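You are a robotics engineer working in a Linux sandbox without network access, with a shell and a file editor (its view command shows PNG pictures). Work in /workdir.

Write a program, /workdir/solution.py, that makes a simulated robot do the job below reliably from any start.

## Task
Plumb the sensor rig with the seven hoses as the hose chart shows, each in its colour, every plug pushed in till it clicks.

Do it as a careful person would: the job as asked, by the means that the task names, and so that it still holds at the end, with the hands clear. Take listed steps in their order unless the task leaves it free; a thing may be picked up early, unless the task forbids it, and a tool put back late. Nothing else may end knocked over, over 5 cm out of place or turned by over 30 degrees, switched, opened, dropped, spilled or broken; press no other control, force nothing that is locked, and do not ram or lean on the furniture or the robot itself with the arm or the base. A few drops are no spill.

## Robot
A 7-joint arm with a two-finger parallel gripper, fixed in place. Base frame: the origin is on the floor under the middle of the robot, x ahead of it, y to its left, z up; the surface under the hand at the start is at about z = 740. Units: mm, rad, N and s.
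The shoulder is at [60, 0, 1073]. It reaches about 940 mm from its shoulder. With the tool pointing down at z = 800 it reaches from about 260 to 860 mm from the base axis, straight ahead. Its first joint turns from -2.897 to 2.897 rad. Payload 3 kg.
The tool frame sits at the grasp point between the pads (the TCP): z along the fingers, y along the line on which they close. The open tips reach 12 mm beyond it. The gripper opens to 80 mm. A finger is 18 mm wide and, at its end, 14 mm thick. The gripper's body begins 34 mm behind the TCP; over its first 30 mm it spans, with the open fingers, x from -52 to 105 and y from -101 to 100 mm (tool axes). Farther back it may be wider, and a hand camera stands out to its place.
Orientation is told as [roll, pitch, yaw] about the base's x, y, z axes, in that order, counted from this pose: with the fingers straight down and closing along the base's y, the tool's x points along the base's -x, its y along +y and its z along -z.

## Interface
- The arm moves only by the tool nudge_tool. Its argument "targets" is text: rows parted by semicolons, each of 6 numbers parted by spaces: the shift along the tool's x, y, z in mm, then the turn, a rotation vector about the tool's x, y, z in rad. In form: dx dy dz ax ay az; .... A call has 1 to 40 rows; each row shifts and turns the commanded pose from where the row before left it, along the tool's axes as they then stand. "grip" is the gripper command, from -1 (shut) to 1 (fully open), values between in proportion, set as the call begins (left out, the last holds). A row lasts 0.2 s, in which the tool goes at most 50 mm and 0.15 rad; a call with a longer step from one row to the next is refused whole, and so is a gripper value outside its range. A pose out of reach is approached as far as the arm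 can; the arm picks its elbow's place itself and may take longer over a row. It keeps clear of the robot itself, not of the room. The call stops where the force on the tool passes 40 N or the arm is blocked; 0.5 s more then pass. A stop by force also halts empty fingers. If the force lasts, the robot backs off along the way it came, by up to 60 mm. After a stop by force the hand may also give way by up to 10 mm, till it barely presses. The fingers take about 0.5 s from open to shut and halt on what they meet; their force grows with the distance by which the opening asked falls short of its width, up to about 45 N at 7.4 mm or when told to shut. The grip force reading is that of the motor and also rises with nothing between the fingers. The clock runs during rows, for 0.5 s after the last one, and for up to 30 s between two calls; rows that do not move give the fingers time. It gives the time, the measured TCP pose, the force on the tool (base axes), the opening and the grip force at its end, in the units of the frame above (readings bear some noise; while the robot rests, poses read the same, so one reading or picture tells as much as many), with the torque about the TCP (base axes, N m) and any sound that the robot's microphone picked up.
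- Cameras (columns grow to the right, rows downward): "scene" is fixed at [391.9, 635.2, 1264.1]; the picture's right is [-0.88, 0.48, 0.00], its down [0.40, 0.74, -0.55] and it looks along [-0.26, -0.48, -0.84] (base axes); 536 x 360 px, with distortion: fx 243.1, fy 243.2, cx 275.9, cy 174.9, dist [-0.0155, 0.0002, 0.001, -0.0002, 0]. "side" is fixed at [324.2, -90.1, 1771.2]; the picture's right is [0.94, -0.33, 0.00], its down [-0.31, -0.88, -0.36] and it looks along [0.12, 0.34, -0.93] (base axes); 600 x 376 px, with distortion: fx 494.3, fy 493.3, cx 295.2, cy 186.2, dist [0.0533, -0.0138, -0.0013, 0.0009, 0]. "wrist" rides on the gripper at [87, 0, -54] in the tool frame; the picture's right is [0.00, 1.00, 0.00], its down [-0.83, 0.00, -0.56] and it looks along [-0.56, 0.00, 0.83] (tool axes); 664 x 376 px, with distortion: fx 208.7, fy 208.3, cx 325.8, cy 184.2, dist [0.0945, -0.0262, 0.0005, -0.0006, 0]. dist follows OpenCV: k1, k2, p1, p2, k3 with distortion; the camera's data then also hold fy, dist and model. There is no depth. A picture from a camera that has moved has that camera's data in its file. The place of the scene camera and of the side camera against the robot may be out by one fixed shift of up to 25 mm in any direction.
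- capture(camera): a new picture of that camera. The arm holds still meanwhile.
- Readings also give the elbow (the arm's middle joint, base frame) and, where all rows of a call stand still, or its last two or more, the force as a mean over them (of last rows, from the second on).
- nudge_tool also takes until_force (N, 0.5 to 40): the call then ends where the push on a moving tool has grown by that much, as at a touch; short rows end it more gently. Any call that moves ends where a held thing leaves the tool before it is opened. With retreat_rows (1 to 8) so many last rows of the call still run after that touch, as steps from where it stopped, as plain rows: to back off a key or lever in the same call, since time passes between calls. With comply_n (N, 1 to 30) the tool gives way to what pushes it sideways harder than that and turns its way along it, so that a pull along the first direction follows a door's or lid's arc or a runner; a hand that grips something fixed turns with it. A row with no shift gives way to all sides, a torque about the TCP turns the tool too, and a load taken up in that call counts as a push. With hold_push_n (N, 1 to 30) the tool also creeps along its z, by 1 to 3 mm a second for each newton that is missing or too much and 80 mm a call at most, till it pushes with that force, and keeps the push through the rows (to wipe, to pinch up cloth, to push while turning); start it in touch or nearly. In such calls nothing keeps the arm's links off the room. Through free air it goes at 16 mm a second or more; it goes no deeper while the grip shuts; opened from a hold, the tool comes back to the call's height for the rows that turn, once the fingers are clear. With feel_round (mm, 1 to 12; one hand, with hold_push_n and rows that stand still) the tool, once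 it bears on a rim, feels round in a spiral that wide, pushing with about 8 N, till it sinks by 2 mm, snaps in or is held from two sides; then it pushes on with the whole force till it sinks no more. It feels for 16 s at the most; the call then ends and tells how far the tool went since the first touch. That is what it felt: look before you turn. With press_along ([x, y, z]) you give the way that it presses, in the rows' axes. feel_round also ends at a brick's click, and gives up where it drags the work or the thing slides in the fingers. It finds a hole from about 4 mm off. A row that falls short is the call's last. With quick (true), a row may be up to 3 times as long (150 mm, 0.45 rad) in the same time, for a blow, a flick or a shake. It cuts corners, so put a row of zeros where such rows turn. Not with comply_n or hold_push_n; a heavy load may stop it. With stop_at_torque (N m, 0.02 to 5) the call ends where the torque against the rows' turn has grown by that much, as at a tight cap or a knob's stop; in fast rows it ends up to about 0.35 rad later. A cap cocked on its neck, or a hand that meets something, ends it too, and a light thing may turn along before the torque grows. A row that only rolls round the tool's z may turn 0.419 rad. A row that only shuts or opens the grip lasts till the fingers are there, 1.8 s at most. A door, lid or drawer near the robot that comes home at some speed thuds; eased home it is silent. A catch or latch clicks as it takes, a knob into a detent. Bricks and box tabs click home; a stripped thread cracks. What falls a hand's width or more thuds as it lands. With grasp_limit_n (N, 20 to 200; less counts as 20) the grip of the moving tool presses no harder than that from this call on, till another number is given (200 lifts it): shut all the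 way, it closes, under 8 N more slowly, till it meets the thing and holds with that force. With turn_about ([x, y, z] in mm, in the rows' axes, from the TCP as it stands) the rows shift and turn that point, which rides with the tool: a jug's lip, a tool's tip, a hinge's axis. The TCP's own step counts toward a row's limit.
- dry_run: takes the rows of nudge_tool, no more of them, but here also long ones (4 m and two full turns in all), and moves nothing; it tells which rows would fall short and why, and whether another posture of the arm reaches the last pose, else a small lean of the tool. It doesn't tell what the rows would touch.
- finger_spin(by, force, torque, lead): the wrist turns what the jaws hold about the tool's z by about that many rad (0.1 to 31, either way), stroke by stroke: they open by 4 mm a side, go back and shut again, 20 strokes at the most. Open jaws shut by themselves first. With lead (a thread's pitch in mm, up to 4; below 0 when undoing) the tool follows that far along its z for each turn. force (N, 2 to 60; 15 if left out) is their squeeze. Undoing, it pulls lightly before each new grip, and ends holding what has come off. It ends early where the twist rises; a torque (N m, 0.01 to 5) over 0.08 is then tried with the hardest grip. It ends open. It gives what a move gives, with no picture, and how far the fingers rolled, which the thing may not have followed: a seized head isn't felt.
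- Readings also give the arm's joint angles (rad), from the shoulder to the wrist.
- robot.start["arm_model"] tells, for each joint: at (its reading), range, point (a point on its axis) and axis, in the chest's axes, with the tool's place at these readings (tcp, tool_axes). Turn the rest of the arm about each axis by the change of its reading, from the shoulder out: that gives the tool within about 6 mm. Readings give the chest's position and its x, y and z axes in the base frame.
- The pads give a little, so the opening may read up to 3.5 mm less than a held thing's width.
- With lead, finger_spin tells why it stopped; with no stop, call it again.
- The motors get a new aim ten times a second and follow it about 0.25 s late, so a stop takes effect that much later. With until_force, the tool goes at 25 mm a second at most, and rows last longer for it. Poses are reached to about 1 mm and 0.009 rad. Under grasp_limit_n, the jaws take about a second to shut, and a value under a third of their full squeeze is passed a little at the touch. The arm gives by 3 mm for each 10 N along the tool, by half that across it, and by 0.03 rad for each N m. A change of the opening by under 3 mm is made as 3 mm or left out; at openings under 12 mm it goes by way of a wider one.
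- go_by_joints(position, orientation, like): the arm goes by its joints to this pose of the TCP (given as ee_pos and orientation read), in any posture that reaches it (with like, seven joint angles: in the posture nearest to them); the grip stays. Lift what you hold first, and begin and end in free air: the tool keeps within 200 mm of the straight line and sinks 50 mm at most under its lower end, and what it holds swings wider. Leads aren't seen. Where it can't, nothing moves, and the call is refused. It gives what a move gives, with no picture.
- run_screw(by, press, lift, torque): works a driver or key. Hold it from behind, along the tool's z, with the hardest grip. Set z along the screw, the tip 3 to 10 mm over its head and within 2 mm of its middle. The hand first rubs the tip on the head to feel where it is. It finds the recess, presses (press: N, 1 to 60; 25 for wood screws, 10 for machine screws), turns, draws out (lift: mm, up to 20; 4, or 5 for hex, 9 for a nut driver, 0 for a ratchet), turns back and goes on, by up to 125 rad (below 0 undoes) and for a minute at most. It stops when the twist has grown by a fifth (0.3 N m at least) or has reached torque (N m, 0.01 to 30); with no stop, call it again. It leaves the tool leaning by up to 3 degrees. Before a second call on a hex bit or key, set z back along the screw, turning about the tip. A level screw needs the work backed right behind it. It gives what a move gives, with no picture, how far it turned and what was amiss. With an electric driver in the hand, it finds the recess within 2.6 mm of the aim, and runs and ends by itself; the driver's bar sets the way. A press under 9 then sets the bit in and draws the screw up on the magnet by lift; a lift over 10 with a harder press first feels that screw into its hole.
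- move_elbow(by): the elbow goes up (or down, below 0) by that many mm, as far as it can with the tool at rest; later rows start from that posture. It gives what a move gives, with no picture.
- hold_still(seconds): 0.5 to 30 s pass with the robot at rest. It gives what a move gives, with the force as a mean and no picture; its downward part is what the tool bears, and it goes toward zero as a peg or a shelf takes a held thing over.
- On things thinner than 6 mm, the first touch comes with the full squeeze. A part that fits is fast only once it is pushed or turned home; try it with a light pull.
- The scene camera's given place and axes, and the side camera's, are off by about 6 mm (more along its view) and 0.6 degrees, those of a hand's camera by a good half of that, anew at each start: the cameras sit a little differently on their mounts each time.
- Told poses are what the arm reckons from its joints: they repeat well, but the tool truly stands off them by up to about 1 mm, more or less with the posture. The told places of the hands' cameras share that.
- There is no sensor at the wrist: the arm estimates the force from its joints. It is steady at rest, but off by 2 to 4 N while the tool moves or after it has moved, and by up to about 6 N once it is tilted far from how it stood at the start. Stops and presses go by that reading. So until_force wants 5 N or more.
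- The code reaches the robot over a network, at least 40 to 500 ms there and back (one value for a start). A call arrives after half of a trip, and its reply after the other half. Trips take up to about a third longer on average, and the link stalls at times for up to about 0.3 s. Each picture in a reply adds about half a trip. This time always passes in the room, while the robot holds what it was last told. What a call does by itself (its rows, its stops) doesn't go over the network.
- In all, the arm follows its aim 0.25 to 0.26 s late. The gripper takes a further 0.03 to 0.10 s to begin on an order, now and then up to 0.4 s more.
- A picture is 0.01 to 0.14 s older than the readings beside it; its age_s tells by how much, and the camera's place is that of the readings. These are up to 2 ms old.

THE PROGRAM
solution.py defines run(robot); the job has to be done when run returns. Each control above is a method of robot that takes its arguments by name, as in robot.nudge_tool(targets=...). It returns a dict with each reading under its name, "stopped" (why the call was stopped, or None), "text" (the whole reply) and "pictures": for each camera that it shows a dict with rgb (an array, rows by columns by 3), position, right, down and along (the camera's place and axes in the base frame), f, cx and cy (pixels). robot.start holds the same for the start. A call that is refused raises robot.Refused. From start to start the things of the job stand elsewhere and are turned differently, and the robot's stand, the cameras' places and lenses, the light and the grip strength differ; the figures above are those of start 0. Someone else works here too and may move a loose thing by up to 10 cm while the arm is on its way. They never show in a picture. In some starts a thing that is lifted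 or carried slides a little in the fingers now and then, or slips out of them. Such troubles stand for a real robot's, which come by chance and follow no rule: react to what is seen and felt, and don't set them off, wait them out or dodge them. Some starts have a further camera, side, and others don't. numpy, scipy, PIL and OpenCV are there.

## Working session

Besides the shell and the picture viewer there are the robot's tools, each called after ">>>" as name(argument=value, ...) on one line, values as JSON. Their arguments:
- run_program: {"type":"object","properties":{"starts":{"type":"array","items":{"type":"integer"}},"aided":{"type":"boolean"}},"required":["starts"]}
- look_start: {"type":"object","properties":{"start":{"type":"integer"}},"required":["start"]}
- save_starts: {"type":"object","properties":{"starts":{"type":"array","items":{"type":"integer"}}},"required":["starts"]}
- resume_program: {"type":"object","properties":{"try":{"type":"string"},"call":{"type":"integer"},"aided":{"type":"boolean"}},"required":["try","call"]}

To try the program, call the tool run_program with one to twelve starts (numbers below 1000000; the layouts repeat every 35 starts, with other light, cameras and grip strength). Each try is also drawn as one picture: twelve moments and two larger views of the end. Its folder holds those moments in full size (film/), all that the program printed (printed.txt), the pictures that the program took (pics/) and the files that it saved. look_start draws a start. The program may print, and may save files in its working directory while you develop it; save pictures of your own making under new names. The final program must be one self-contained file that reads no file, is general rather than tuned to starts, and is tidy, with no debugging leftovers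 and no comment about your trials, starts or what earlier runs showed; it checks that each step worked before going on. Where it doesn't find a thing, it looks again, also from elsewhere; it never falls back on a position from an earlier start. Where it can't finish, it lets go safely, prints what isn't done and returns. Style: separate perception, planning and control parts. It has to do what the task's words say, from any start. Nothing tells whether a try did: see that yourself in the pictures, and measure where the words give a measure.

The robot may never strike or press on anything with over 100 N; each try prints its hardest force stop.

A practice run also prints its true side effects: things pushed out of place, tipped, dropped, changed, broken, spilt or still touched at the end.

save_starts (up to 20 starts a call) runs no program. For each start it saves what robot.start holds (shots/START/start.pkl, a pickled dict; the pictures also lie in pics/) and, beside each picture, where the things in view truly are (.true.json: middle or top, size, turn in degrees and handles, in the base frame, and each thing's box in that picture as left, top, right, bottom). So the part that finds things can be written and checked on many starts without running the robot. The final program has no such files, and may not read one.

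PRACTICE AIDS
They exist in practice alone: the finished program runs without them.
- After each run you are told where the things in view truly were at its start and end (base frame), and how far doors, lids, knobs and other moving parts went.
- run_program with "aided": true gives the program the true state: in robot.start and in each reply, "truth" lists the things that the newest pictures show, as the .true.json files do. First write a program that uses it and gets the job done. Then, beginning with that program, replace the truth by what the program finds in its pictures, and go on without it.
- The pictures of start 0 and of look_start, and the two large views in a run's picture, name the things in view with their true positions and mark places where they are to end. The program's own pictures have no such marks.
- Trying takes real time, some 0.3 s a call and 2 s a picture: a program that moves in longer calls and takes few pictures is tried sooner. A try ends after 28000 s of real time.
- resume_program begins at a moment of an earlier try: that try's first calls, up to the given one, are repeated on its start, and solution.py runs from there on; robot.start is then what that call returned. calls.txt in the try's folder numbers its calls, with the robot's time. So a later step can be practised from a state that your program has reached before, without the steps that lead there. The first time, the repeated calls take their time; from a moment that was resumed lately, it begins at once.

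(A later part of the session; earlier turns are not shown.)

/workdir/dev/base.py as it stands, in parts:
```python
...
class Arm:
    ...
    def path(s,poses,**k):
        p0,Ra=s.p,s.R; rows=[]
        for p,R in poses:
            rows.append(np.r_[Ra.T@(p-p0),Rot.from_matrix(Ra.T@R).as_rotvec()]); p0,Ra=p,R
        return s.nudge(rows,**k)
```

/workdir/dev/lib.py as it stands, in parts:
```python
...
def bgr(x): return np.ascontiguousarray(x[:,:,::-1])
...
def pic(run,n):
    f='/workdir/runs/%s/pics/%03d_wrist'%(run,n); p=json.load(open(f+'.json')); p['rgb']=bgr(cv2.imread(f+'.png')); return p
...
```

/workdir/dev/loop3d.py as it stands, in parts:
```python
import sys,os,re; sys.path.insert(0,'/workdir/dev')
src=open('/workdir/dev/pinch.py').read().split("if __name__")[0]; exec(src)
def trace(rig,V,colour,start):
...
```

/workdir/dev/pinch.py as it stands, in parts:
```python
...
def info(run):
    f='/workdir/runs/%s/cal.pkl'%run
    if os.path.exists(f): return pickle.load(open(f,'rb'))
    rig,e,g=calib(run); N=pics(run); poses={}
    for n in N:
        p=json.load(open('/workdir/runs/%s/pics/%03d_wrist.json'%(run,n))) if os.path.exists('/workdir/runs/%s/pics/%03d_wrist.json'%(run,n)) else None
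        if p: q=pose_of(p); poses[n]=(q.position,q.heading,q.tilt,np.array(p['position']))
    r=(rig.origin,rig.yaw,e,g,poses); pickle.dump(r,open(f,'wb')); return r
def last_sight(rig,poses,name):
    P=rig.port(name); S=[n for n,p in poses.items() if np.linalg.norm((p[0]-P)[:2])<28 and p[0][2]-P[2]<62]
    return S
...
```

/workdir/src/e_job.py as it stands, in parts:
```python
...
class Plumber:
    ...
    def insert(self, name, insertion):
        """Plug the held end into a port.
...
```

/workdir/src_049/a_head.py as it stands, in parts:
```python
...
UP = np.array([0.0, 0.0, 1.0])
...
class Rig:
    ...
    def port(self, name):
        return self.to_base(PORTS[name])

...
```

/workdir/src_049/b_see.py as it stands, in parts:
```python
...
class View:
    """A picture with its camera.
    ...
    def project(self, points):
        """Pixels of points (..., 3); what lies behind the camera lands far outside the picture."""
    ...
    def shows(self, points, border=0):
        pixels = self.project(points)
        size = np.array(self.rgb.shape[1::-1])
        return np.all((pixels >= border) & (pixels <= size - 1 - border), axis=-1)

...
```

>>> run_program(starts=[914041,386452,247013,591624,911525,122067,793054,696315,648366,321363,761069,397980])

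```text
start 914041: the program ran to its end; ended at 1448 s after 850 calls; force stops 0; side effects: none; picture: runs/050_start914041/film.png
truly, at the start (base frame, mm): red hose middle [588.0, 249.0, 751.0]; red hose plug middle [558.0, 160.0, 754.0], turned -8.0 degrees; red hose plug middle [595.0, 155.0, 754.0], turned 173.0 degrees; white hose middle [710.0, -454.0, 751.0]; white hose plug middle [690.0, -362.0, 754.0], turned -179.0 degrees; white hose plug middle [728.0, -362.0, 754.0], turned 0.0 degrees; white hose middle [620.0, -455.0, 751.0]; white hose plug middle [600.0, -363.0, 754.0], turned -179.0 degrees; white hose plug middle [638.0, -363.0, 754.0], turned 0.0 degrees; white hose middle [530.0, -456.0, 751.0]; white hose plug middle [510.0, -364.0, 754.0], turned -179.0 degrees; white hose plug middle [548.0, -364.0, 754.0], turned 0.0 degrees; yellow hose middle [516.0, 258.0, 751.0]; yellow hose plug middle [486.0, 169.0, 754.0], turned 175.0 degrees; yellow hose plug middle [524.0, 164.0, 754.0], turned 174.0 degrees; green hose middle [731.0, 231.0, 751.0]
truly, at the end (base frame, mm): red hose middle [658.0, -128.0, 832.0]; red hose plug middle [669.0, -20.0, 805.0], turned 98.0 degrees; red hose plug middle [664.0, -233.0, 796.0], turned 119.0 degrees; white hose middle [776.0, -182.0, 823.0]; white hose plug middle [743.0, -194.0, 810.0], turned 131.0 degrees; white hose plug middle [743.0, -132.0, 809.0], turned 82.0 degrees; white hose middle [691.0, -156.0, 818.0]; white hose plug middle [743.0, -242.0, 810.0], turned 134.0 degrees; white hose plug middle [637.0, -58.0, 806.0], turned 50.0 degrees; white hose middle [780.0, -21.0, 873.0]; white hose plug middle [744.0, -84.0, 811.0], turned -83.0 degrees; white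 hose plug middle [744.0, -13.0, 820.0], turned -145.0 degrees; yellow hose middle [609.0, -113.0, 821.0]; yellow hose plug middle [606.0, -176.0, 796.0], turned -58.0 degrees; yellow hose plug middle [669.0, -95.0, 806.0], turned -148.0 degrees; green hose middle [602.0, -119.0, 832.0]

start 386452: the program ran to its end; ended at 1466 s after 874 calls; force stops 0; side effects: none; picture: runs/050_start386452/film.png
truly, at the start (base frame, mm): red hose middle [204.0, 454.0, 751.0]; red hose plug middle [259.0, 378.0, 754.0], turned 47.0 degrees; red hose plug middle [285.0, 406.0, 754.0], turned -133.0 degrees; white hose middle [759.0, 54.0, 751.0]; white hose plug middle [692.0, 120.0, 754.0], turned -146.0 degrees; white hose plug middle [724.0, 141.0, 754.0], turned 33.0 degrees; white hose middle [684.0, 5.0, 751.0]; white hose plug middle [617.0, 71.0, 754.0], turned -146.0 degrees; white hose plug middle [649.0, 92.0, 754.0], turned 33.0 degrees; white hose middle [609.0, -45.0, 751.0]; white hose plug middle [542.0, 22.0, 754.0], turned -146.0 degrees; white hose plug middle [574.0, 42.0, 754.0], turned 33.0 degrees; yellow hose middle [155.0, 401.0, 751.0]; yellow hose plug middle [210.0, 325.0, 754.0], turned -131.0 degrees; yellow hose plug middle [236.0, 353.0, 754.0], turned -132.0 degrees; green hose middle [303.0, 559.0, 751.0]
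truly, at the end (base frame, mm): red hose middle [509.0, 296.0, 826.0]; red hose plug middle [425.0, 358.0, 805.0], turned -162.0 degrees; red hose plug middle [573.0, 205.0, 796.0], turned 153.0 degrees; white hose middle [619.0, 320.0, 821.0]; white hose plug middle [601.0, 288.0, 810.0], turned 174.0 degrees; white hose plug middle [557.0, 332.0, 810.0], turned 124.0 degrees; white hose middle [533.0, 268.0, 817.0]; white hose plug middle [635.0, 254.0, 810.0], turned 176.0 degrees; white hose plug middle [430.0, 308.0, 807.0], turned 92.0 degrees; white hose middle [481.0, 430.0, 875.0]; white hose plug middle [523.0, 367.0, 811.0], turned -35.0 degrees; white hose plug middle [473.0, 416.0, 820.0], turned -70.0 degrees; yellow hose middle [456.0, 249.0, 817.0]; yellow hose plug middle [493.0, 203.0, 796.0], turned -21.0 degrees; yellow hose plug middle [479.0, 304.0, 805.0], turned -95.0 degrees; green hose middle [446.0, 239.0, 838.0]

start 247013: the program ran to its end; ended at 1323 s after 812 calls; force stops 0; side effects: none; picture: runs/050_start247013/film.png
truly, at the start (base frame, mm): red hose middle [216.0, 448.0, 751.0]; red hose plug middle [262.0, 366.0, 754.0], turned 41.0 degrees; red hose plug middle [291.0, 391.0, 754.0], turned -138.0 degrees; white hose middle [794.0, 70.0, 751.0]; white hose plug middle [715.0, 122.0, 754.0], turned -135.0 degrees; white hose plug middle [742.0, 149.0, 754.0], turned 44.0 degrees; white hose middle [729.0, 7.0, 751.0]; white hose plug middle [651.0, 59.0, 754.0], turned -135.0 degrees; white hose plug middle [678.0, 86.0, 754.0], turned 44.0 degrees; white hose middle [665.0, -56.0, 751.0]; white hose plug middle [587.0, -4.0, 754.0], turned -135.0 degrees; white hose plug middle [614.0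, 23.0, 754.0], turned 44.0 degrees; yellow hose middle [162.0, 400.0, 751.0]; yellow hose plug middle [208.0, 319.0, 754.0], turned -137.0 degrees; yellow hose plug middle [237.0, 344.0, 754.0], turned -137.0 degrees; green hose middle [324.0, 543.0, 751.0]
truly, at the end (base frame, mm): red hose middle [515.0, 255.0, 844.0]; red hose plug middle [615.0, 205.0, 795.0], turned 65.0 degrees; red hose plug middle [456.0, 346.0, 806.0], turned -158.0 degrees; white hose middle [648.0, 329.0, 825.0]; white hose plug middle [637.0, 290.0, 810.0], turned -172.0 degrees; white hose plug middle [590.0, 330.0, 810.0], turned 132.0 degrees; white hose middle [570.0, 256.0, 820.0]; white hose plug middle [673.0, 259.0, 810.0], turned -176.0 degrees; white hose plug middle [464.0, 297.0, 807.0], turned 91.0 degrees; white hose middle [529.0, 430.0, 872.0]; white hose plug middle [553.0, 362.0, 810.0], turned -32.0 degrees; white hose plug middle [499.0, 408.0, 820.0], turned -97.0 degrees; yellow hose middle [492.0, 239.0, 818.0]; yellow hose plug middle [535.0, 197.0, 797.0], turned -13.0 degrees; yellow hose plug middle [514.0, 297.0, 806.0], turned -114.0 degrees; green hose middle [488.0, 229.0, 841.0]

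start 591624: the program ran to its end; ended at 1342 s after 776 calls; force stops 0; side effects: none; picture: runs/050_start591624/film.png
truly, at the start (base frame, mm): red hose middle [232.0, 492.0, 751.0]; red hose plug middle [277.0, 409.0, 754.0], turned 40.0 degrees; red hose plug middle [306.0, 434.0, 754.0], turned -139.0 degrees; white hose middle [807.0, 100.0, 751.0]; white hose plug middle [730.0, 153.0, 754.0], turned -135.0 degrees; white hose plug middle [757.0, 180.0, 754.0], turned 44.0 degrees; white hose middle [743.0, 38.0, 751.0]; white hose plug middle [665.0, 91.0, 754.0], turned -135.0 degrees; white hose plug middle [692.0, 117.0, 754.0], turned 44.0 degrees; white hose middle [678.0, -24.0, 751.0]; white hose plug middle [600.0, 29.0, 754.0], turned -135.0 degrees; white hose plug middle [628.0, 55.0, 754.0], turned 44.0 degrees; yellow hose middle [177.0, 445.0, 751.0]; yellow hose plug middle [223.0, 363.0, 754.0], turned -138.0 degrees; yellow hose plug middle [251.0, 387.0, 754.0], turned -138.0 degrees; green hose middle [342.0, 585.0, 751.0]
truly, at the end (base frame, mm): red hose middle [560.0, 281.0, 849.0]; red hose plug middle [650.0, 218.0, 796.0], turned 74.0 degrees; red hose plug middle [514.0, 381.0, 806.0], turned -171.0 degrees; white hose middle [702.0, 331.0, 820.0]; white hose plug middle [684.0, 299.0, 810.0], turned -168.0 degrees; white hose plug middle [643.0, 345.0, 810.0], turned 122.0 degrees; white hose middle [617.0, 289.0, 814.0]; white hose plug middle [715.0, 262.0, 810.0], turned -176.0 degrees; white hose plug middle [514.0, 331.0, 805.0], turned 101.0 degrees; white hose middle [598.0, 453.0, 858.0]; white hose plug middle [612.0, 382.0, 809.0], turned -61.0 degrees; white hose plug middle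 [565.0, 435.0, 820.0], turned -81.0 degrees; yellow hose middle [532.0, 273.0, 817.0]; yellow hose plug middle [569.0, 222.0, 796.0], turned -15.0 degrees; yellow hose plug middle [563.0, 324.0, 805.0], turned -105.0 degrees; green hose middle [527.0, 259.0, 839.0]

start 911525: the program ran to its end; ended at 1443 s after 789 calls; force stops 0; side effects: none; picture: runs/050_start911525/film.png
truly, at the start (base frame, mm): red hose middle [244.0, 428.0, 751.0]; red hose plug middle [291.0, 347.0, 754.0], turned 41.0 degrees; red hose plug middle [319.0, 372.0, 754.0], turned -138.0 degrees; white hose middle [812.0, 22.0, 751.0]; white hose plug middle [737.0, 79.0, 754.0], turned -138.0 degrees; white hose plug middle [765.0, 104.0, 754.0], turned 41.0 degrees; white hose middle [744.0, -37.0, 751.0]; white hose plug middle [669.0, 19.0, 754.0], turned -138.0 degrees; white hose plug middle [698.0, 44.0, 754.0], turned 41.0 degrees; white hose middle [677.0, -97.0, 751.0]; white hose plug middle [602.0, -40.0, 754.0], turned -138.0 degrees; white hose plug middle [630.0, -15.0, 754.0], turned 41.0 degrees; yellow hose middle [190.0, 380.0, 751.0]; yellow hose plug middle [237.0, 299.0, 754.0], turned -137.0 degrees; yellow hose plug middle [265.0, 324.0, 754.0], turned -137.0 degrees; green hose middle [353.0, 523.0, 751.0]
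truly, at the end (base frame, mm): red hose middle [558.0, 209.0, 831.0]; red hose plug middle [477.0, 283.0, 806.0], turned 155.0 degrees; red hose plug middle [641.0, 148.0, 796.0], turned 165.0 degrees; white hose middle [675.0, 268.0, 824.0]; white hose plug middle [660.0, 234.0, 809.0], turned -159.0 degrees; white hose plug middle [611.0, 272.0, 811.0], turned 134.0 degrees; white hose middle [596.0, 213.0, 815.0]; white hose plug middle [697.0, 204.0, 810.0], turned -171.0 degrees; white hose plug middle [487.0, 234.0, 806.0], turned 112.0 degrees; white hose middle [533.0, 358.0, 875.0]; white hose plug middle [573.0, 301.0, 811.0], turned -52.0 degrees; white hose plug middle [518.0, 346.0, 821.0], turned -74.0 degrees; yellow hose middle [516.0, 178.0, 817.0]; yellow hose plug middle [561.0, 137.0, 797.0], turned -11.0 degrees; yellow hose plug middle [536.0, 236.0, 806.0], turned -99.0 degrees; green hose middle [516.0, 169.0, 838.0]

start 122067: the program ran to its end; ended at 1379 s after 827 calls; force stops 0; side effects: none; picture: runs/050_start122067/film.png
truly, at the start (base frame, mm): red hose middle [274.0, 555.0, 751.0]; red hose plug middle [311.0, 469.0, 754.0], turned 34.0 degrees; red hose plug middle [343.0, 491.0, 754.0], turned -145.0 degrees; white hose middle [846.0, 116.0, 751.0]; white hose plug middle [769.0, 169.0, 754.0], turned -135.0 degrees; white hose plug middle [796.0, 195.0, 754.0], turned 44.0 degrees; white hose middle [782.0, 53.0, 751.0]; white hose plug middle [704.0, 106.0, 754.0], turned -135.0 degrees; white hose plug middle [731.0, 133.0, 754.0], turned 44.0 degrees; white hose middle [717.0, -9.0, 751.0]; white hose plug middle [639.0, 44.0, 754.0], turned -135.0 degrees; white hose plug middle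 [666.0, 70.0, 754.0], turned 44.0 degrees; yellow hose middle [215.0, 514.0, 751.0]; yellow hose plug middle [252.0, 428.0, 754.0], turned -143.0 degrees; yellow hose plug middle [283.0, 449.0, 754.0], turned -144.0 degrees; green hose middle [393.0, 637.0, 751.0]
truly, at the end (base frame, mm): red hose middle [572.0, 342.0, 831.0]; red hose plug middle [483.0, 385.0, 805.0], turned 171.0 degrees; red hose plug middle [668.0, 281.0, 796.0], turned 177.0 degrees; white hose middle [686.0, 391.0, 831.0]; white hose plug middle [672.0, 368.0, 809.0], turned -144.0 degrees; white hose plug middle [617.0, 398.0, 810.0], turned 119.0 degrees; white hose middle [611.0, 320.0, 815.0]; white hose plug middle [714.0, 346.0, 810.0], turned -156.0 degrees; white hose plug middle [502.0, 339.0, 806.0], turned 80.0 degrees; white hose middle [544.0, 466.0, 891.0]; white hose plug middle [513.0, 454.0, 820.0], turned -2.0 degrees; white hose plug middle [575.0, 421.0, 809.0], turned -132.0 degrees; yellow hose middle [621.0, 296.0, 819.0]; yellow hose plug middle [550.0, 349.0, 806.0], turned -148.0 degrees; yellow hose plug middle [592.0, 256.0, 795.0], turned -8.0 degrees; green hose middle [539.0, 276.0, 839.0]

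start 793054: the program ran to its end; ended at 1363 s after 781 calls; force stops 0; side effects: none; picture: runs/050_start793054/film.png
truly, at the start (base frame, mm): red hose middle [461.0, 121.0, 751.0]; red hose plug middle [447.0, 28.0, 754.0], turned 2.0 degrees; red hose plug middle [485.0, 30.0, 754.0], turned -177.0 degrees; white hose middle [608.0, -526.0, 751.0]; white hose plug middle [586.0, -435.0, 754.0], turned -178.0 degrees; white hose plug middle [624.0, -433.0, 754.0], turned 1.0 degrees; white hose middle [518.0, -529.0, 751.0]; white hose plug middle [496.0, -437.0, 754.0], turned -178.0 degrees; white hose plug middle [534.0, -436.0, 754.0], turned 1.0 degrees; white hose middle [428.0, -531.0, 751.0]; white hose plug middle [406.0, -440.0, 754.0], turned -178.0 degrees; white hose plug middle [444.0, -439.0, 754.0], turned 1.0 degrees; yellow hose middle [389.0, 117.0, 751.0]; yellow hose plug middle [375.0, 24.0, 754.0], turned -175.0 degrees; yellow hose plug middle [413.0, 26.0, 754.0], turned -176.0 degrees; green hose middle [605.0, 128.0, 751.0]
truly, at the end (base frame, mm): red hose middle [496.0, -208.0, 835.0]; red hose plug middle [509.0, -102.0, 806.0], turned 101.0 degrees; red hose plug middle [490.0, -314.0, 796.0], turned 113.0 degrees; white hose middle [616.0, -275.0, 836.0]; white hose plug middle [571.0, -280.0, 811.0], turned 158.0 degrees; white hose plug middle [576.0, -219.0, 809.0], turned 71.0 degrees; white hose middle [515.0, -242.0, 822.0]; white hose plug middle [568.0, -328.0, 809.0], turned 148.0 degrees; white hose plug middle [474.0, -138.0, 805.0], turned 63.0 degrees; white hose middle [583.0, -98.0, 877.0]; white hose plug middle [579.0, -171.0, 810.0], turned -83.0 degrees; white hose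 plug middle [584.0, -100.0, 819.0], turned -123.0 degrees; yellow hose middle [438.0, -185.0, 833.0]; yellow hose plug middle [436.0, -254.0, 796.0], turned -49.0 degrees; yellow hose plug middle [503.0, -177.0, 805.0], turned -169.0 degrees; green hose middle [437.0, -198.0, 837.0]

start 696315: the program ran to its end; ended at 1621 s after 756 calls; force stops 1, the hardest at 40 N; side effects: none; picture: runs/050_start696315/film.png
truly, at the start (base frame, mm): red hose middle [419.0, 118.0, 751.0]; red hose plug middle [404.0, 25.0, 754.0], turned 2.0 degrees; red hose plug middle [442.0, 27.0, 754.0], turned -177.0 degrees; white hose middle [529.0, -534.0, 751.0]; white hose plug middle [511.0, -442.0, 754.0], turned -180.0 degrees; white hose plug middle [549.0, -442.0, 754.0], turned -1.0 degrees; white hose middle [439.0, -533.0, 751.0]; white hose plug middle [421.0, -441.0, 754.0], turned -180.0 degrees; white hose plug middle [459.0, -441.0, 754.0], turned -1.0 degrees; white hose middle [349.0, -532.0, 751.0]; white hose plug middle [331.0, -440.0, 754.0], turned -180.0 degrees; white hose plug middle [369.0, -441.0, 754.0], turned -1.0 degrees; yellow hose middle [347.0, 115.0, 751.0]; yellow hose plug middle [332.0, 23.0, 754.0], turned -176.0 degrees; yellow hose plug middle [370.0, 24.0, 754.0], turned -176.0 degrees; green hose middle [563.0, 123.0, 751.0]
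truly, at the end (base frame, mm): red hose middle [510.0, -229.0, 835.0]; red hose plug middle [509.0, -121.0, 805.0], turned 108.0 degrees; red hose plug middle [521.0, -334.0, 795.0], turned 123.0 degrees; white hose middle [628.0, -277.0, 819.0]; white hose plug middle [597.0, -289.0, 810.0], turned 144.0 degrees; white hose plug middle [592.0, -227.0, 809.0], turned 81.0 degrees; white hose middle [538.0, -255.0, 813.0]; white hose plug middle [601.0, -337.0, 810.0], turned 125.0 degrees; white hose plug middle [480.0, -162.0, 805.0], turned 63.0 degrees; white hose middle [588.0, -104.0, 876.0]; white hose plug middle [589.0, -179.0, 810.0], turned -70.0 degrees; white hose plug middle [583.0, -108.0, 819.0], turned -111.0 degrees; yellow hose middle [456.0, -218.0, 829.0]; yellow hose plug middle [459.0, -282.0, 795.0], turned -64.0 degrees; yellow hose plug middle [515.0, -197.0, 806.0], turned -148.0 degrees; green hose middle [456.0, -229.0, 837.0]

start 648366: the program ran to its end; ended at 1499 s after 813 calls; force stops 0; side effects: none; picture: runs/050_start648366/film.png
truly, at the start (base frame, mm): red hose middle [233.0, 501.0, 751.0]; red hose plug middle [274.0, 417.0, 754.0], turned 38.0 degrees; red hose plug middle [304.0, 440.0, 754.0], turned -142.0 degrees; white hose middle [795.0, 94.0, 751.0]; white hose plug middle [719.0, 149.0, 754.0], turned -137.0 degrees; white hose plug middle [747.0, 175.0, 754.0], turned 42.0 degrees; white hose middle [728.0, 33.0, 751.0]; white hose plug middle [652.0, 89.0, 754.0], turned -137.0 degrees; white hose plug middle [680.0, 114.0, 754.0], turned 42.0 degrees; white hose middle [662.0, -27.0, 751.0]; white hose plug middle [586.0, 28.0, 754.0], turned -137.0 degrees; white hose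 plug middle [614.0, 54.0, 754.0], turned 42.0 degrees; yellow hose middle [176.0, 456.0, 751.0]; yellow hose plug middle [218.0, 372.0, 754.0], turned -140.0 degrees; yellow hose plug middle [248.0, 396.0, 754.0], turned -141.0 degrees; green hose middle [346.0, 589.0, 751.0]
truly, at the end (base frame, mm): red hose middle [537.0, 302.0, 830.0]; red hose plug middle [447.0, 348.0, 807.0], turned 146.0 degrees; red hose plug middle [626.0, 234.0, 795.0], turned 168.0 degrees; white hose middle [641.0, 363.0, 831.0]; white hose plug middle [634.0, 322.0, 809.0], turned -179.0 degrees; white hose plug middle [581.0, 354.0, 809.0], turned 140.0 degrees; white hose middle [575.0, 276.0, 819.0]; white hose plug middle [676.0, 297.0, 810.0], turned -164.0 degrees; white hose plug middle [463.0, 300.0, 806.0], turned 100.0 degrees; white hose middle [463.0, 385.0, 853.0]; white hose plug middle [480.0, 415.0, 819.0], turned 10.0 degrees; white hose plug middle [540.0, 379.0, 810.0], turned -136.0 degrees; yellow hose middle [497.0, 245.0, 832.0]; yellow hose plug middle [549.0, 213.0, 796.0], turned -15.0 degrees; yellow hose plug middle [511.0, 308.0, 805.0], turned -110.0 degrees; green hose middle [496.0, 235.0, 842.0]

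start 321363: the program ran to its end; ended at 1400 s after 762 calls; force stops 1, the hardest at 40 N; side effects: none; picture: runs/050_start321363/film.png
truly, at the start (base frame, mm): red hose middle [259.0, 457.0, 751.0]; red hose plug middle [312.0, 379.0, 754.0], turned 45.0 degrees; red hose plug middle [338.0, 407.0, 754.0], turned -134.0 degrees; white hose middle [842.0, 54.0, 751.0]; white hose plug middle [765.0, 108.0, 754.0], turned -136.0 degrees; white hose plug middle [793.0, 134.0, 754.0], turned 43.0 degrees; white hose middle [776.0, -8.0, 751.0]; white hose plug middle [699.0, 47.0, 754.0], turned -136.0 degrees; white hose plug middle [727.0, 73.0, 754.0], turned 43.0 degrees; white hose middle [710.0, -69.0, 751.0]; white hose plug middle [633.0, -15.0, 754.0], turned -136.0 degrees; white hose plug middle [661.0, 11.0, 754.0], turned 43.0 degrees; yellow hose middle [209.0, 405.0, 751.0]; yellow hose plug middle [262.0, 328.0, 754.0], turned -133.0 degrees; yellow hose plug middle [288.0, 355.0, 754.0], turned -133.0 degrees; green hose middle [360.0, 560.0, 751.0]
truly, at the end (base frame, mm): red hose middle [555.0, 239.0, 830.0]; red hose plug middle [478.0, 310.0, 806.0], turned -173.0 degrees; red hose plug middle [612.0, 146.0, 795.0], turned 144.0 degrees; white hose middle [663.0, 259.0, 819.0]; white hose plug middle [647.0, 226.0, 810.0], turned -168.0 degrees; white hose plug middle [607.0, 274.0, 809.0], turned 123.0 degrees; white hose middle [580.0, 214.0, 826.0]; white hose plug middle [678.0, 190.0, 810.0], turned -178.0 degrees; white hose plug middle [478.0, 261.0, 806.0], turned 104.0 degrees; white hose middle [553.0, 379.0, 870.0]; white hose plug middle [577.0, 311.0, 810.0], turned -63.0 degrees; white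 hose plug middle [530.0, 364.0, 820.0], turned -85.0 degrees; yellow hose middle [497.0, 203.0, 816.0]; yellow hose plug middle [532.0, 151.0, 796.0], turned -25.0 degrees; yellow hose plug middle [527.0, 253.0, 807.0], turned -129.0 degrees; green hose middle [491.0, 191.0, 841.0]

start 761069: the program ran to its end; ended at 1666 s after 847 calls; force stops 0; side effects: none; picture: runs/050_start761069/film.png
truly, at the start (base frame, mm): red hose middle [641.0, 198.0, 751.0]; red hose plug middle [609.0, 110.0, 754.0], turned -9.0 degrees; red hose plug middle [647.0, 104.0, 754.0], turned 172.0 degrees; white hose middle [729.0, -503.0, 751.0]; white hose plug middle [711.0, -411.0, 754.0], turned -179.0 degrees; white hose plug middle [749.0, -411.0, 754.0], turned -1.0 degrees; white hose middle [639.0, -503.0, 751.0]; white hose plug middle [621.0, -411.0, 754.0], turned -179.0 degrees; white hose plug middle [659.0, -411.0, 754.0], turned -1.0 degrees; white hose middle [549.0, -503.0, 751.0]; white hose plug middle [531.0, -410.0, 754.0], turned -179.0 degrees; white hose plug middle [569.0, -411.0, 754.0], turned -1.0 degrees; yellow hose middle [570.0, 208.0, 751.0]; yellow hose plug middle [538.0, 120.0, 754.0], turned 173.0 degrees; yellow hose plug middle [575.0, 114.0, 754.0], turned 173.0 degrees; green hose middle [784.0, 176.0, 751.0]
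truly, at the end (base frame, mm): red hose middle [704.0, -179.0, 833.0]; red hose plug middle [722.0, -76.0, 806.0], turned 140.0 degrees; red hose plug middle [656.0, -278.0, 796.0], turned 94.0 degrees; white hose middle [824.0, -131.0, 882.0]; white hose plug middle [796.0, -91.0, 819.0], turned -123.0 degrees; white hose plug middle [776.0, -159.0, 810.0], turned 148.0 degrees; white hose middle [760.0, -269.0, 829.0]; white hose plug middle [743.0, -264.0, 809.0], turned 115.0 degrees; white hose plug middle [761.0, -205.0, 810.0], turned 59.0 degrees; white hose middle [704.0, -210.0, 815.0]; white hose plug middle [729.0, -310.0, 810.0], turned 100.0 degrees; white hose plug middle [680.0, -103.0, 806.0], turned 42.0 degrees; yellow hose middle [669.0, -218.0, 811.0]; yellow hose plug middle [700.0, -149.0, 806.0], turned 138.0 degrees; yellow hose plug middle [616.0, -208.0, 796.0], turned -77.0 degrees; green hose middle [630.0, -154.0, 831.0]

start 397980: the program ran to its end; ended at 1372 s after 772 calls; force stops 0; side effects: none; picture: runs/050_start397980/film.png
truly, at the start (base frame, mm): red hose middle [277.0, 403.0, 751.0]; red hose plug middle [323.0, 321.0, 754.0], turned 40.0 degrees; red hose plug middle [352.0, 346.0, 754.0], turned -139.0 degrees; white hose middle [843.0, -17.0, 751.0]; white hose plug middle [768.0, 39.0, 754.0], turned -138.0 degrees; white hose plug middle [797.0, 65.0, 754.0], turned 41.0 degrees; white hose middle [776.0, -77.0, 751.0]; white hose plug middle [701.0, -20.0, 754.0], turned -138.0 degrees; white hose plug middle [729.0, 5.0, 754.0], turned 41.0 degrees; white hose middle [709.0, -136.0, 751.0]; white hose plug middle [633.0, -80.0, 754.0], turned -138.0 degrees; white hose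 plug middle [662.0, -55.0, 754.0], turned 41.0 degrees; yellow hose middle [223.0, 356.0, 751.0]; yellow hose plug middle [269.0, 274.0, 754.0], turned -137.0 degrees; yellow hose plug middle [298.0, 299.0, 754.0], turned -138.0 degrees; green hose middle [386.0, 497.0, 751.0]
truly, at the end (base frame, mm): red hose middle [557.0, 165.0, 830.0]; red hose plug middle [487.0, 246.0, 806.0], turned 134.0 degrees; red hose plug middle [643.0, 101.0, 796.0], turned 177.0 degrees; white hose middle [679.0, 226.0, 829.0]; white hose plug middle [667.0, 186.0, 810.0], turned -179.0 degrees; white hose plug middle [620.0, 227.0, 809.0], turned 131.0 degrees; white hose middle [603.0, 173.0, 815.0]; white hose plug middle [702.0, 154.0, 810.0], turned 169.0 degrees; white hose plug middle [494.0, 197.0, 805.0], turned 114.0 degrees; white hose middle [559.0, 326.0, 875.0]; white hose plug middle [585.0, 260.0, 810.0], turned -23.0 degrees; white hose plug middle [532.0, 307.0, 820.0], turned -99.0 degrees; yellow hose middle [525.0, 141.0, 820.0]; yellow hose plug middle [563.0, 95.0, 795.0], turned -26.0 degrees; yellow hose plug middle [543.0, 196.0, 806.0], turned -97.0 degrees; green hose middle [516.0, 129.0, 839.0]
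```

```bash
cd /workdir; mkdir -p src_050 && cp src/*.py src_050/ && cp solution.py src_050/solution_clean.py; for r in runs/050_*; do echo "== $r: $(cat $r/printed.txt 2>/dev/null | tr '\n' '|' | cut -c1-300)"; done; ls runs/050_start696315; head -5 runs/050_start696315/calls.txt | cut -c1-200; grep -c snap runs/050_*/calls.txt; grep -n -i "40 N\|limit at" runs/050_*/calls.txt | cut -c1-300; cat dev/endview.py; cat dev/pinch.py
```

```text
== runs/050_start122067: 
== runs/050_start247013: 
== runs/050_start321363: 
== runs/050_start386452: 
== runs/050_start397980: 
== runs/050_start591624: 
== runs/050_start648366: 
== runs/050_start696315: 
== runs/050_start761069: 
== runs/050_start793054: 
== runs/050_start911525: 
== runs/050_start914041: 
calls.txt
film
film.png
pics
printed.txt
solution.py
1 2.3 s nudge_tool
2 2.8 s dry_run
3 6.7 s nudge_tool
4 7.2 s capture
5 8.0 s dry_run
runs/050_start122067/calls.txt:0
runs/050_start247013/calls.txt:0
runs/050_start321363/calls.txt:0
runs/050_start386452/calls.txt:0
runs/050_start397980/calls.txt:0
runs/050_start591624/calls.txt:0
runs/050_start648366/calls.txt:0
runs/050_start696315/calls.txt:0
runs/050_start761069/calls.txt:0
runs/050_start793054/calls.txt:0
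runs/050_start911525/calls.txt:0
runs/050_start914041/calls.txt:0
import sys; sys.path.insert(0,'/workdir/dev')
exec(open('/workdir/dev/lib.py').read())
out=[]
for run in sys.argv[2:]:
    rig,e,g=calib(run)
    row=[]
    for n in pics(run)[-3:][:2]:
        v=View(pic(run,n),e,g)
        P=np.array([rig.port(k)+UP*14 for k in PORTS]); px=v.project(P)
        c=(px.min(0)+px.max(0))/2; S=2.0; W,H=160,110
        M=np.array([[S,0,(W-c[0])*S-0*W],[0,S,(H-c[1])*S]])
        M[0,2]=W*S/1.0/1-c[0]*S-W*S/2*0; M[0,2]=240-c[0]*S; M[1,2]=170-c[1]*S
        im=cv2.warpAffine(bgr(v.rgb),M,(480,340),flags=cv2.INTER_CUBIC)
        for k,p in zip(PORTS,px):
            q=(M@np.r_[p,1]).astype(int); cv2.putText(im,k,(int(q[0])+7,int(q[1])-7),0,0.45,(255,0,255),1,cv2.LINE_AA)
        cv2.putText(im,run[9:],(3,14),0,0.5,(0,255,255),1)
        row.append(im)
    out.append(row[1] if sys.argv[1]=='one' else np.hstack(row))
cols=3 if sys.argv[1]=='one' else 1
while len(out)%cols: out.append(out[0]*0)
cv2.imwrite('/workdir/view/end.png',np.vstack([np.hstack(out[i:i+cols]) for i in range(0,len(out),cols)]))
import sys,os; sys.path.insert(0,'/workdir/dev')
exec(open('/workdir/dev/lib.py').read())
from multiprocessing import Pool
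RUNS=sorted(r for r in os.listdir('/workdir/runs') if r[:3] in sys.argv[1].split(','))
def info(run):
    f='/workdir/runs/%s/cal.pkl'%run
    if os.path.exists(f): return pickle.load(open(f,'rb'))
    rig,e,g=calib(run); N=pics(run); poses={}
    for n in N:
        p=json.load(open('/workdir/runs/%s/pics/%03d_wrist.json'%(run,n))) if os.path.exists('/workdir/runs/%s/pics/%03d_wrist.json'%(run,n)) else None
        if p: q=pose_of(p); poses[n]=(q.position,q.heading,q.tilt,np.array(p['position']))
    r=(rig.origin,rig.yaw,e,g,poses); pickle.dump(r,open(f,'wb')); return r
def last_sight(rig,poses,name):
    P=rig.port(name); S=[n for n,p in poses.items() if np.linalg.norm((p[0]-P)[:2])<28 and p[0][2]-P[2]<62]
    return S
if __name__=='__main__':
    with Pool(4) as pool: I=pool.map(info,RUNS)
    name=sys.argv[2]; T=[]
    for run,(o,yaw,e,g,poses) in zip(RUNS,I):
        rig=Rig(o,yaw); P=rig.port(name)+UP*4; S=last_sight(rig,poses,name); last=max(S)
        C=sorted((np.linalg.norm(p[3]-P),n) for n,p in poses.items() if n>last); got=[]
        for d,n in C:
            v=View(pic(run,n),e,g)
            if not v.shows(P[None],15)[0]: continue
            way=unit(v.position-P); loc=Pose(*poses[n][:3]).to_tool(P)
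            if way[2]>0.93 or v.project(P[None])[0,1]>270 or any(way@w>0.9 for w,_ in got): continue
            c=v.project(P[None])[0]; s=d/65
            im=cv2.warpAffine(bgr(v.rgb),np.array([[s,0,65-c[0]*s],[0,s,65-c[1]*s]]),(130,130),flags=cv2.INTER_CUBIC)
            im=(255*(im/255.)**0.75).astype(np.uint8); got.append((way,im))
            if len(got)==2: break
        ims=[i for _,i in got]+[np.zeros((130,130,3),np.uint8)]*2; t=np.hstack(ims[:2]+[np.zeros((130,4,3),np.uint8)])
        cv2.putText(t,run[1:3]+'_'+run[9:],(2,11),0,0.4,(0,255,255),1); T.append(t)
    while len(T)%6: T.append(T[0]*0)
    cv2.imwrite('/workdir/view/p%s.png'%name,np.vstack([np.hstack(T[i:i+6]) for i in range(0,len(T),6)]))
```

```bash
cd /workdir && python3 dev/endview.py one $(ls runs | grep ^050_) && python3 dev/pinch.py 050 C && python3 dev/pinch.py 050 D && python3 dev/pinch.py 050 3 && python3 dev/pinch.py 050 4 && python3 dev/pinch.py 050 A; python3 -c "
import cv2,numpy as np
cv2.imwrite('view/a.png',np.vstack([cv2.imread('view/p%s.png'%n) for n in 'CA4']))"; grep -v "nudge_tool$\|dry_run$\|capture$\|go_by_joints$\|move_elbow$" runs/050_start696315/calls.txt | head
```

```text
(no output)
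```

View /workdir/view/end.png

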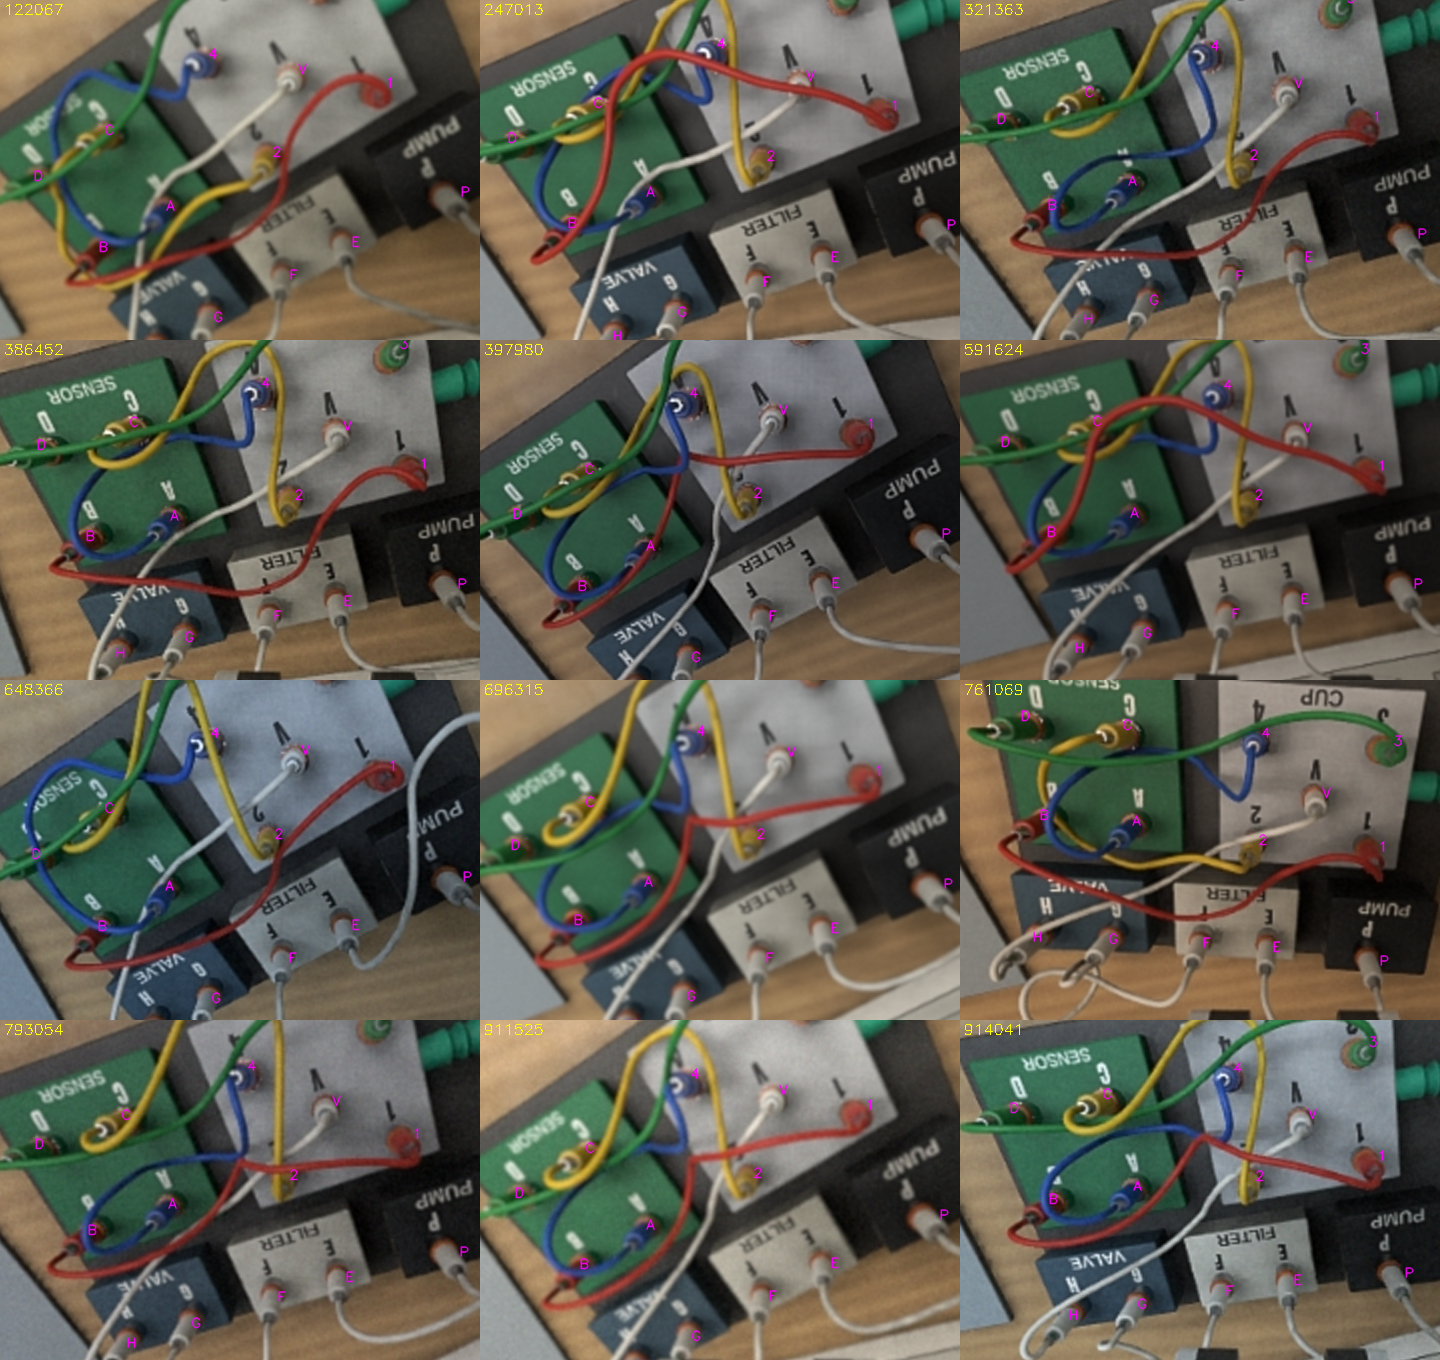

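View /workdir/view/a.png

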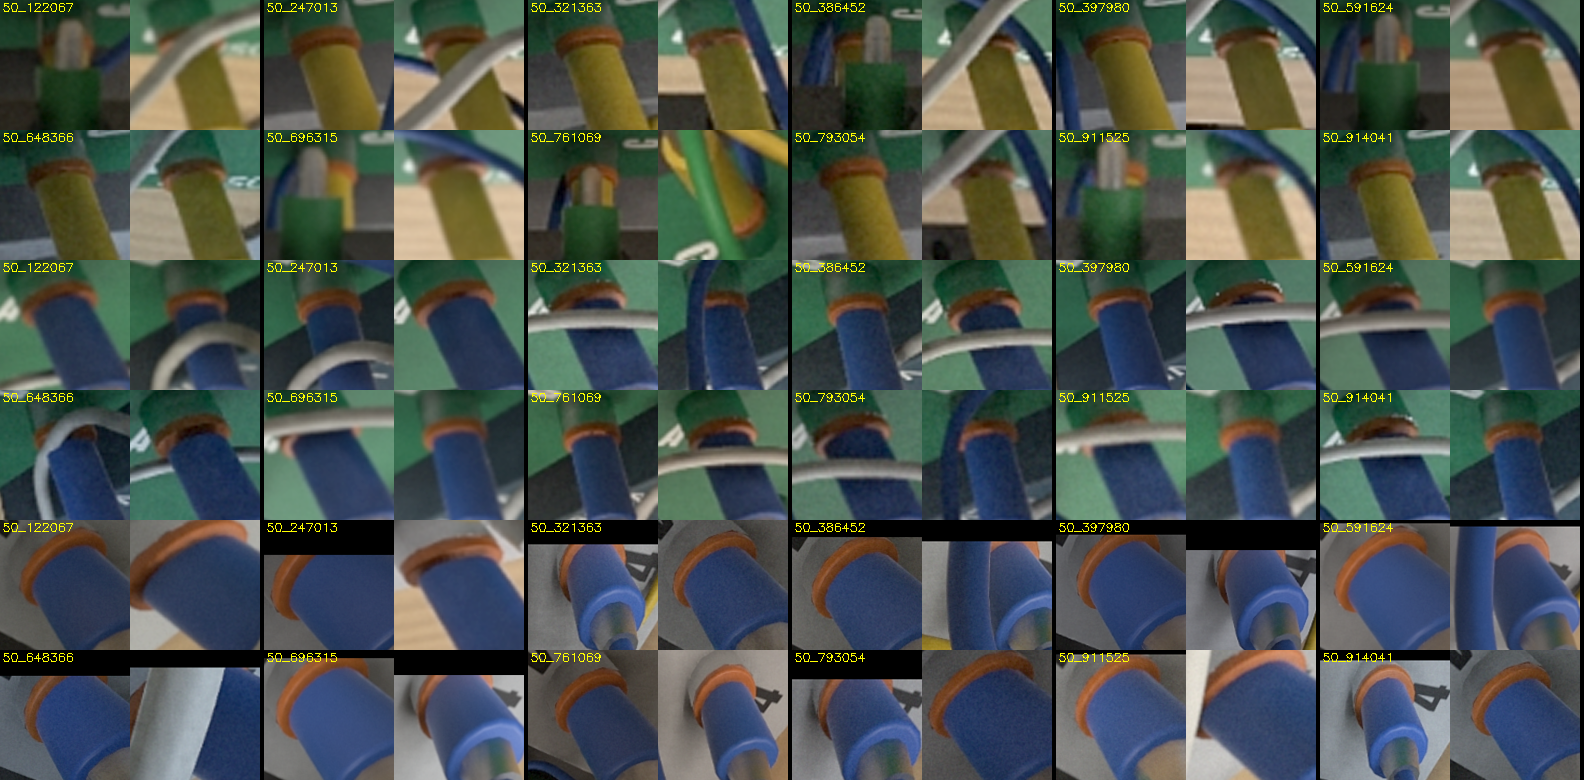

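```bash
cd /workdir && cat > dev/near.py <<'EOF'
import sys,os; sys.path.insert(0,'/workdir/dev')
run,name=sys.argv[1:3]; sys.argv=[0,run[:3]]
exec(open('/workdir/dev/pinch.py').read().split("if __name__")[0])
o,yaw,e,g,poses=info(run); rig=Rig(o,yaw); P=rig.port(name)+UP*4; S=last_sight(rig,poses,name); last=max(S)
C=[(np.linalg.norm(poses[n][3]-P),n) for n in S[-2:]]+sorted((np.linalg.norm(p[3]-P),n) for n,p in poses.items() if n>last); T=[]
for d,n in C:
    v=View(pic(run,n),e,g)
    if not v.shows(P[None],10)[0]: continue
    c=v.project(P[None])[0]; s=d/45
    im=cv2.warpAffine(bgr(v.rgb),np.array([[s,0,125-c[0]*s],[0,s,125-c[1]*s]]),(250,250),flags=cv2.INTER_CUBIC)
    im=(255*(im/255.)**0.75).astype(np.uint8); cv2.putText(im,'%d%s'%(n,' before' if n<=last else ''),(2,12),0,0.45,(0,255,255),1); T.append(im)
    if len(T)==12: break
while len(T)%6: T.append(T[0]*0)
cv2.imwrite('/workdir/view/a.png',np.vstack([np.hstack(T[i:i+6]) for i in range(0,len(T),6)]))
EOF
python3 dev/near.py 050_start648366 A
```

```text
Traceback (most recent call last):
  File "/workdir/dev/near.py", line 4, in <module>
    o,yaw,e,g,poses=info(run); rig=Rig(o,yaw); P=rig.port(name)+UP*4; S=last_sight(rig,poses,name); last=max(S)
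                    ~~~~^^^^^
  File "<string>", line 8, in info
  File "<string>", line 13, in calib
ValueError: max() iterable argument is empty
```

View /workdir/view/a.png

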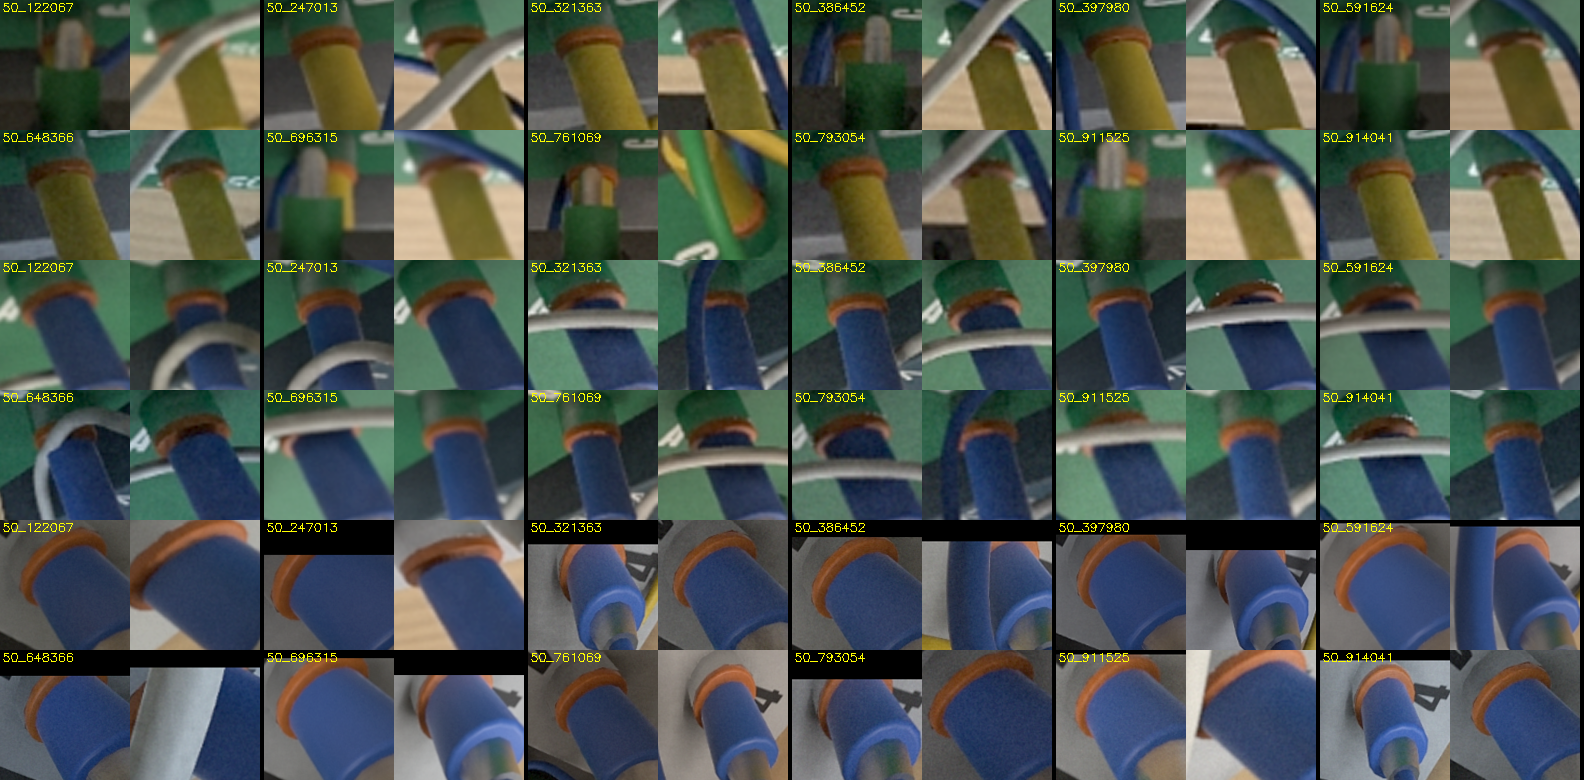

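```bash
cd /workdir && sed -i 's/^run,name=sys.argv\[1:3\]; sys.argv=\[0,run\[:3\]\]/RUN,name=sys.argv[1:3]; sys.argv=[0,RUN[:3]]/; s/^o,yaw,e,g,poses=info(run)/run=RUN; o,yaw,e,g,poses=info(run)/' dev/near.py && python3 dev/near.py 050_start648366 A && echo ok
```

```text
ok
```

View /workdir/view/a.png

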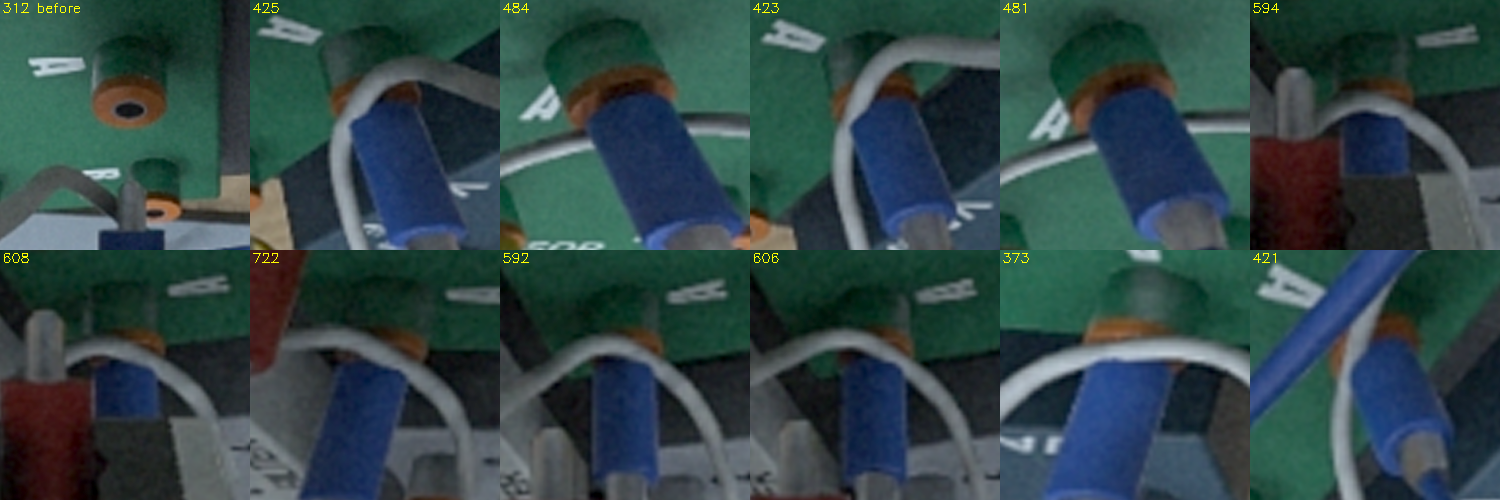

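```bash
cd /workdir && python3 dev/pinch.py 037,038,039,045,049 A && echo ok
```

```text
ok
```

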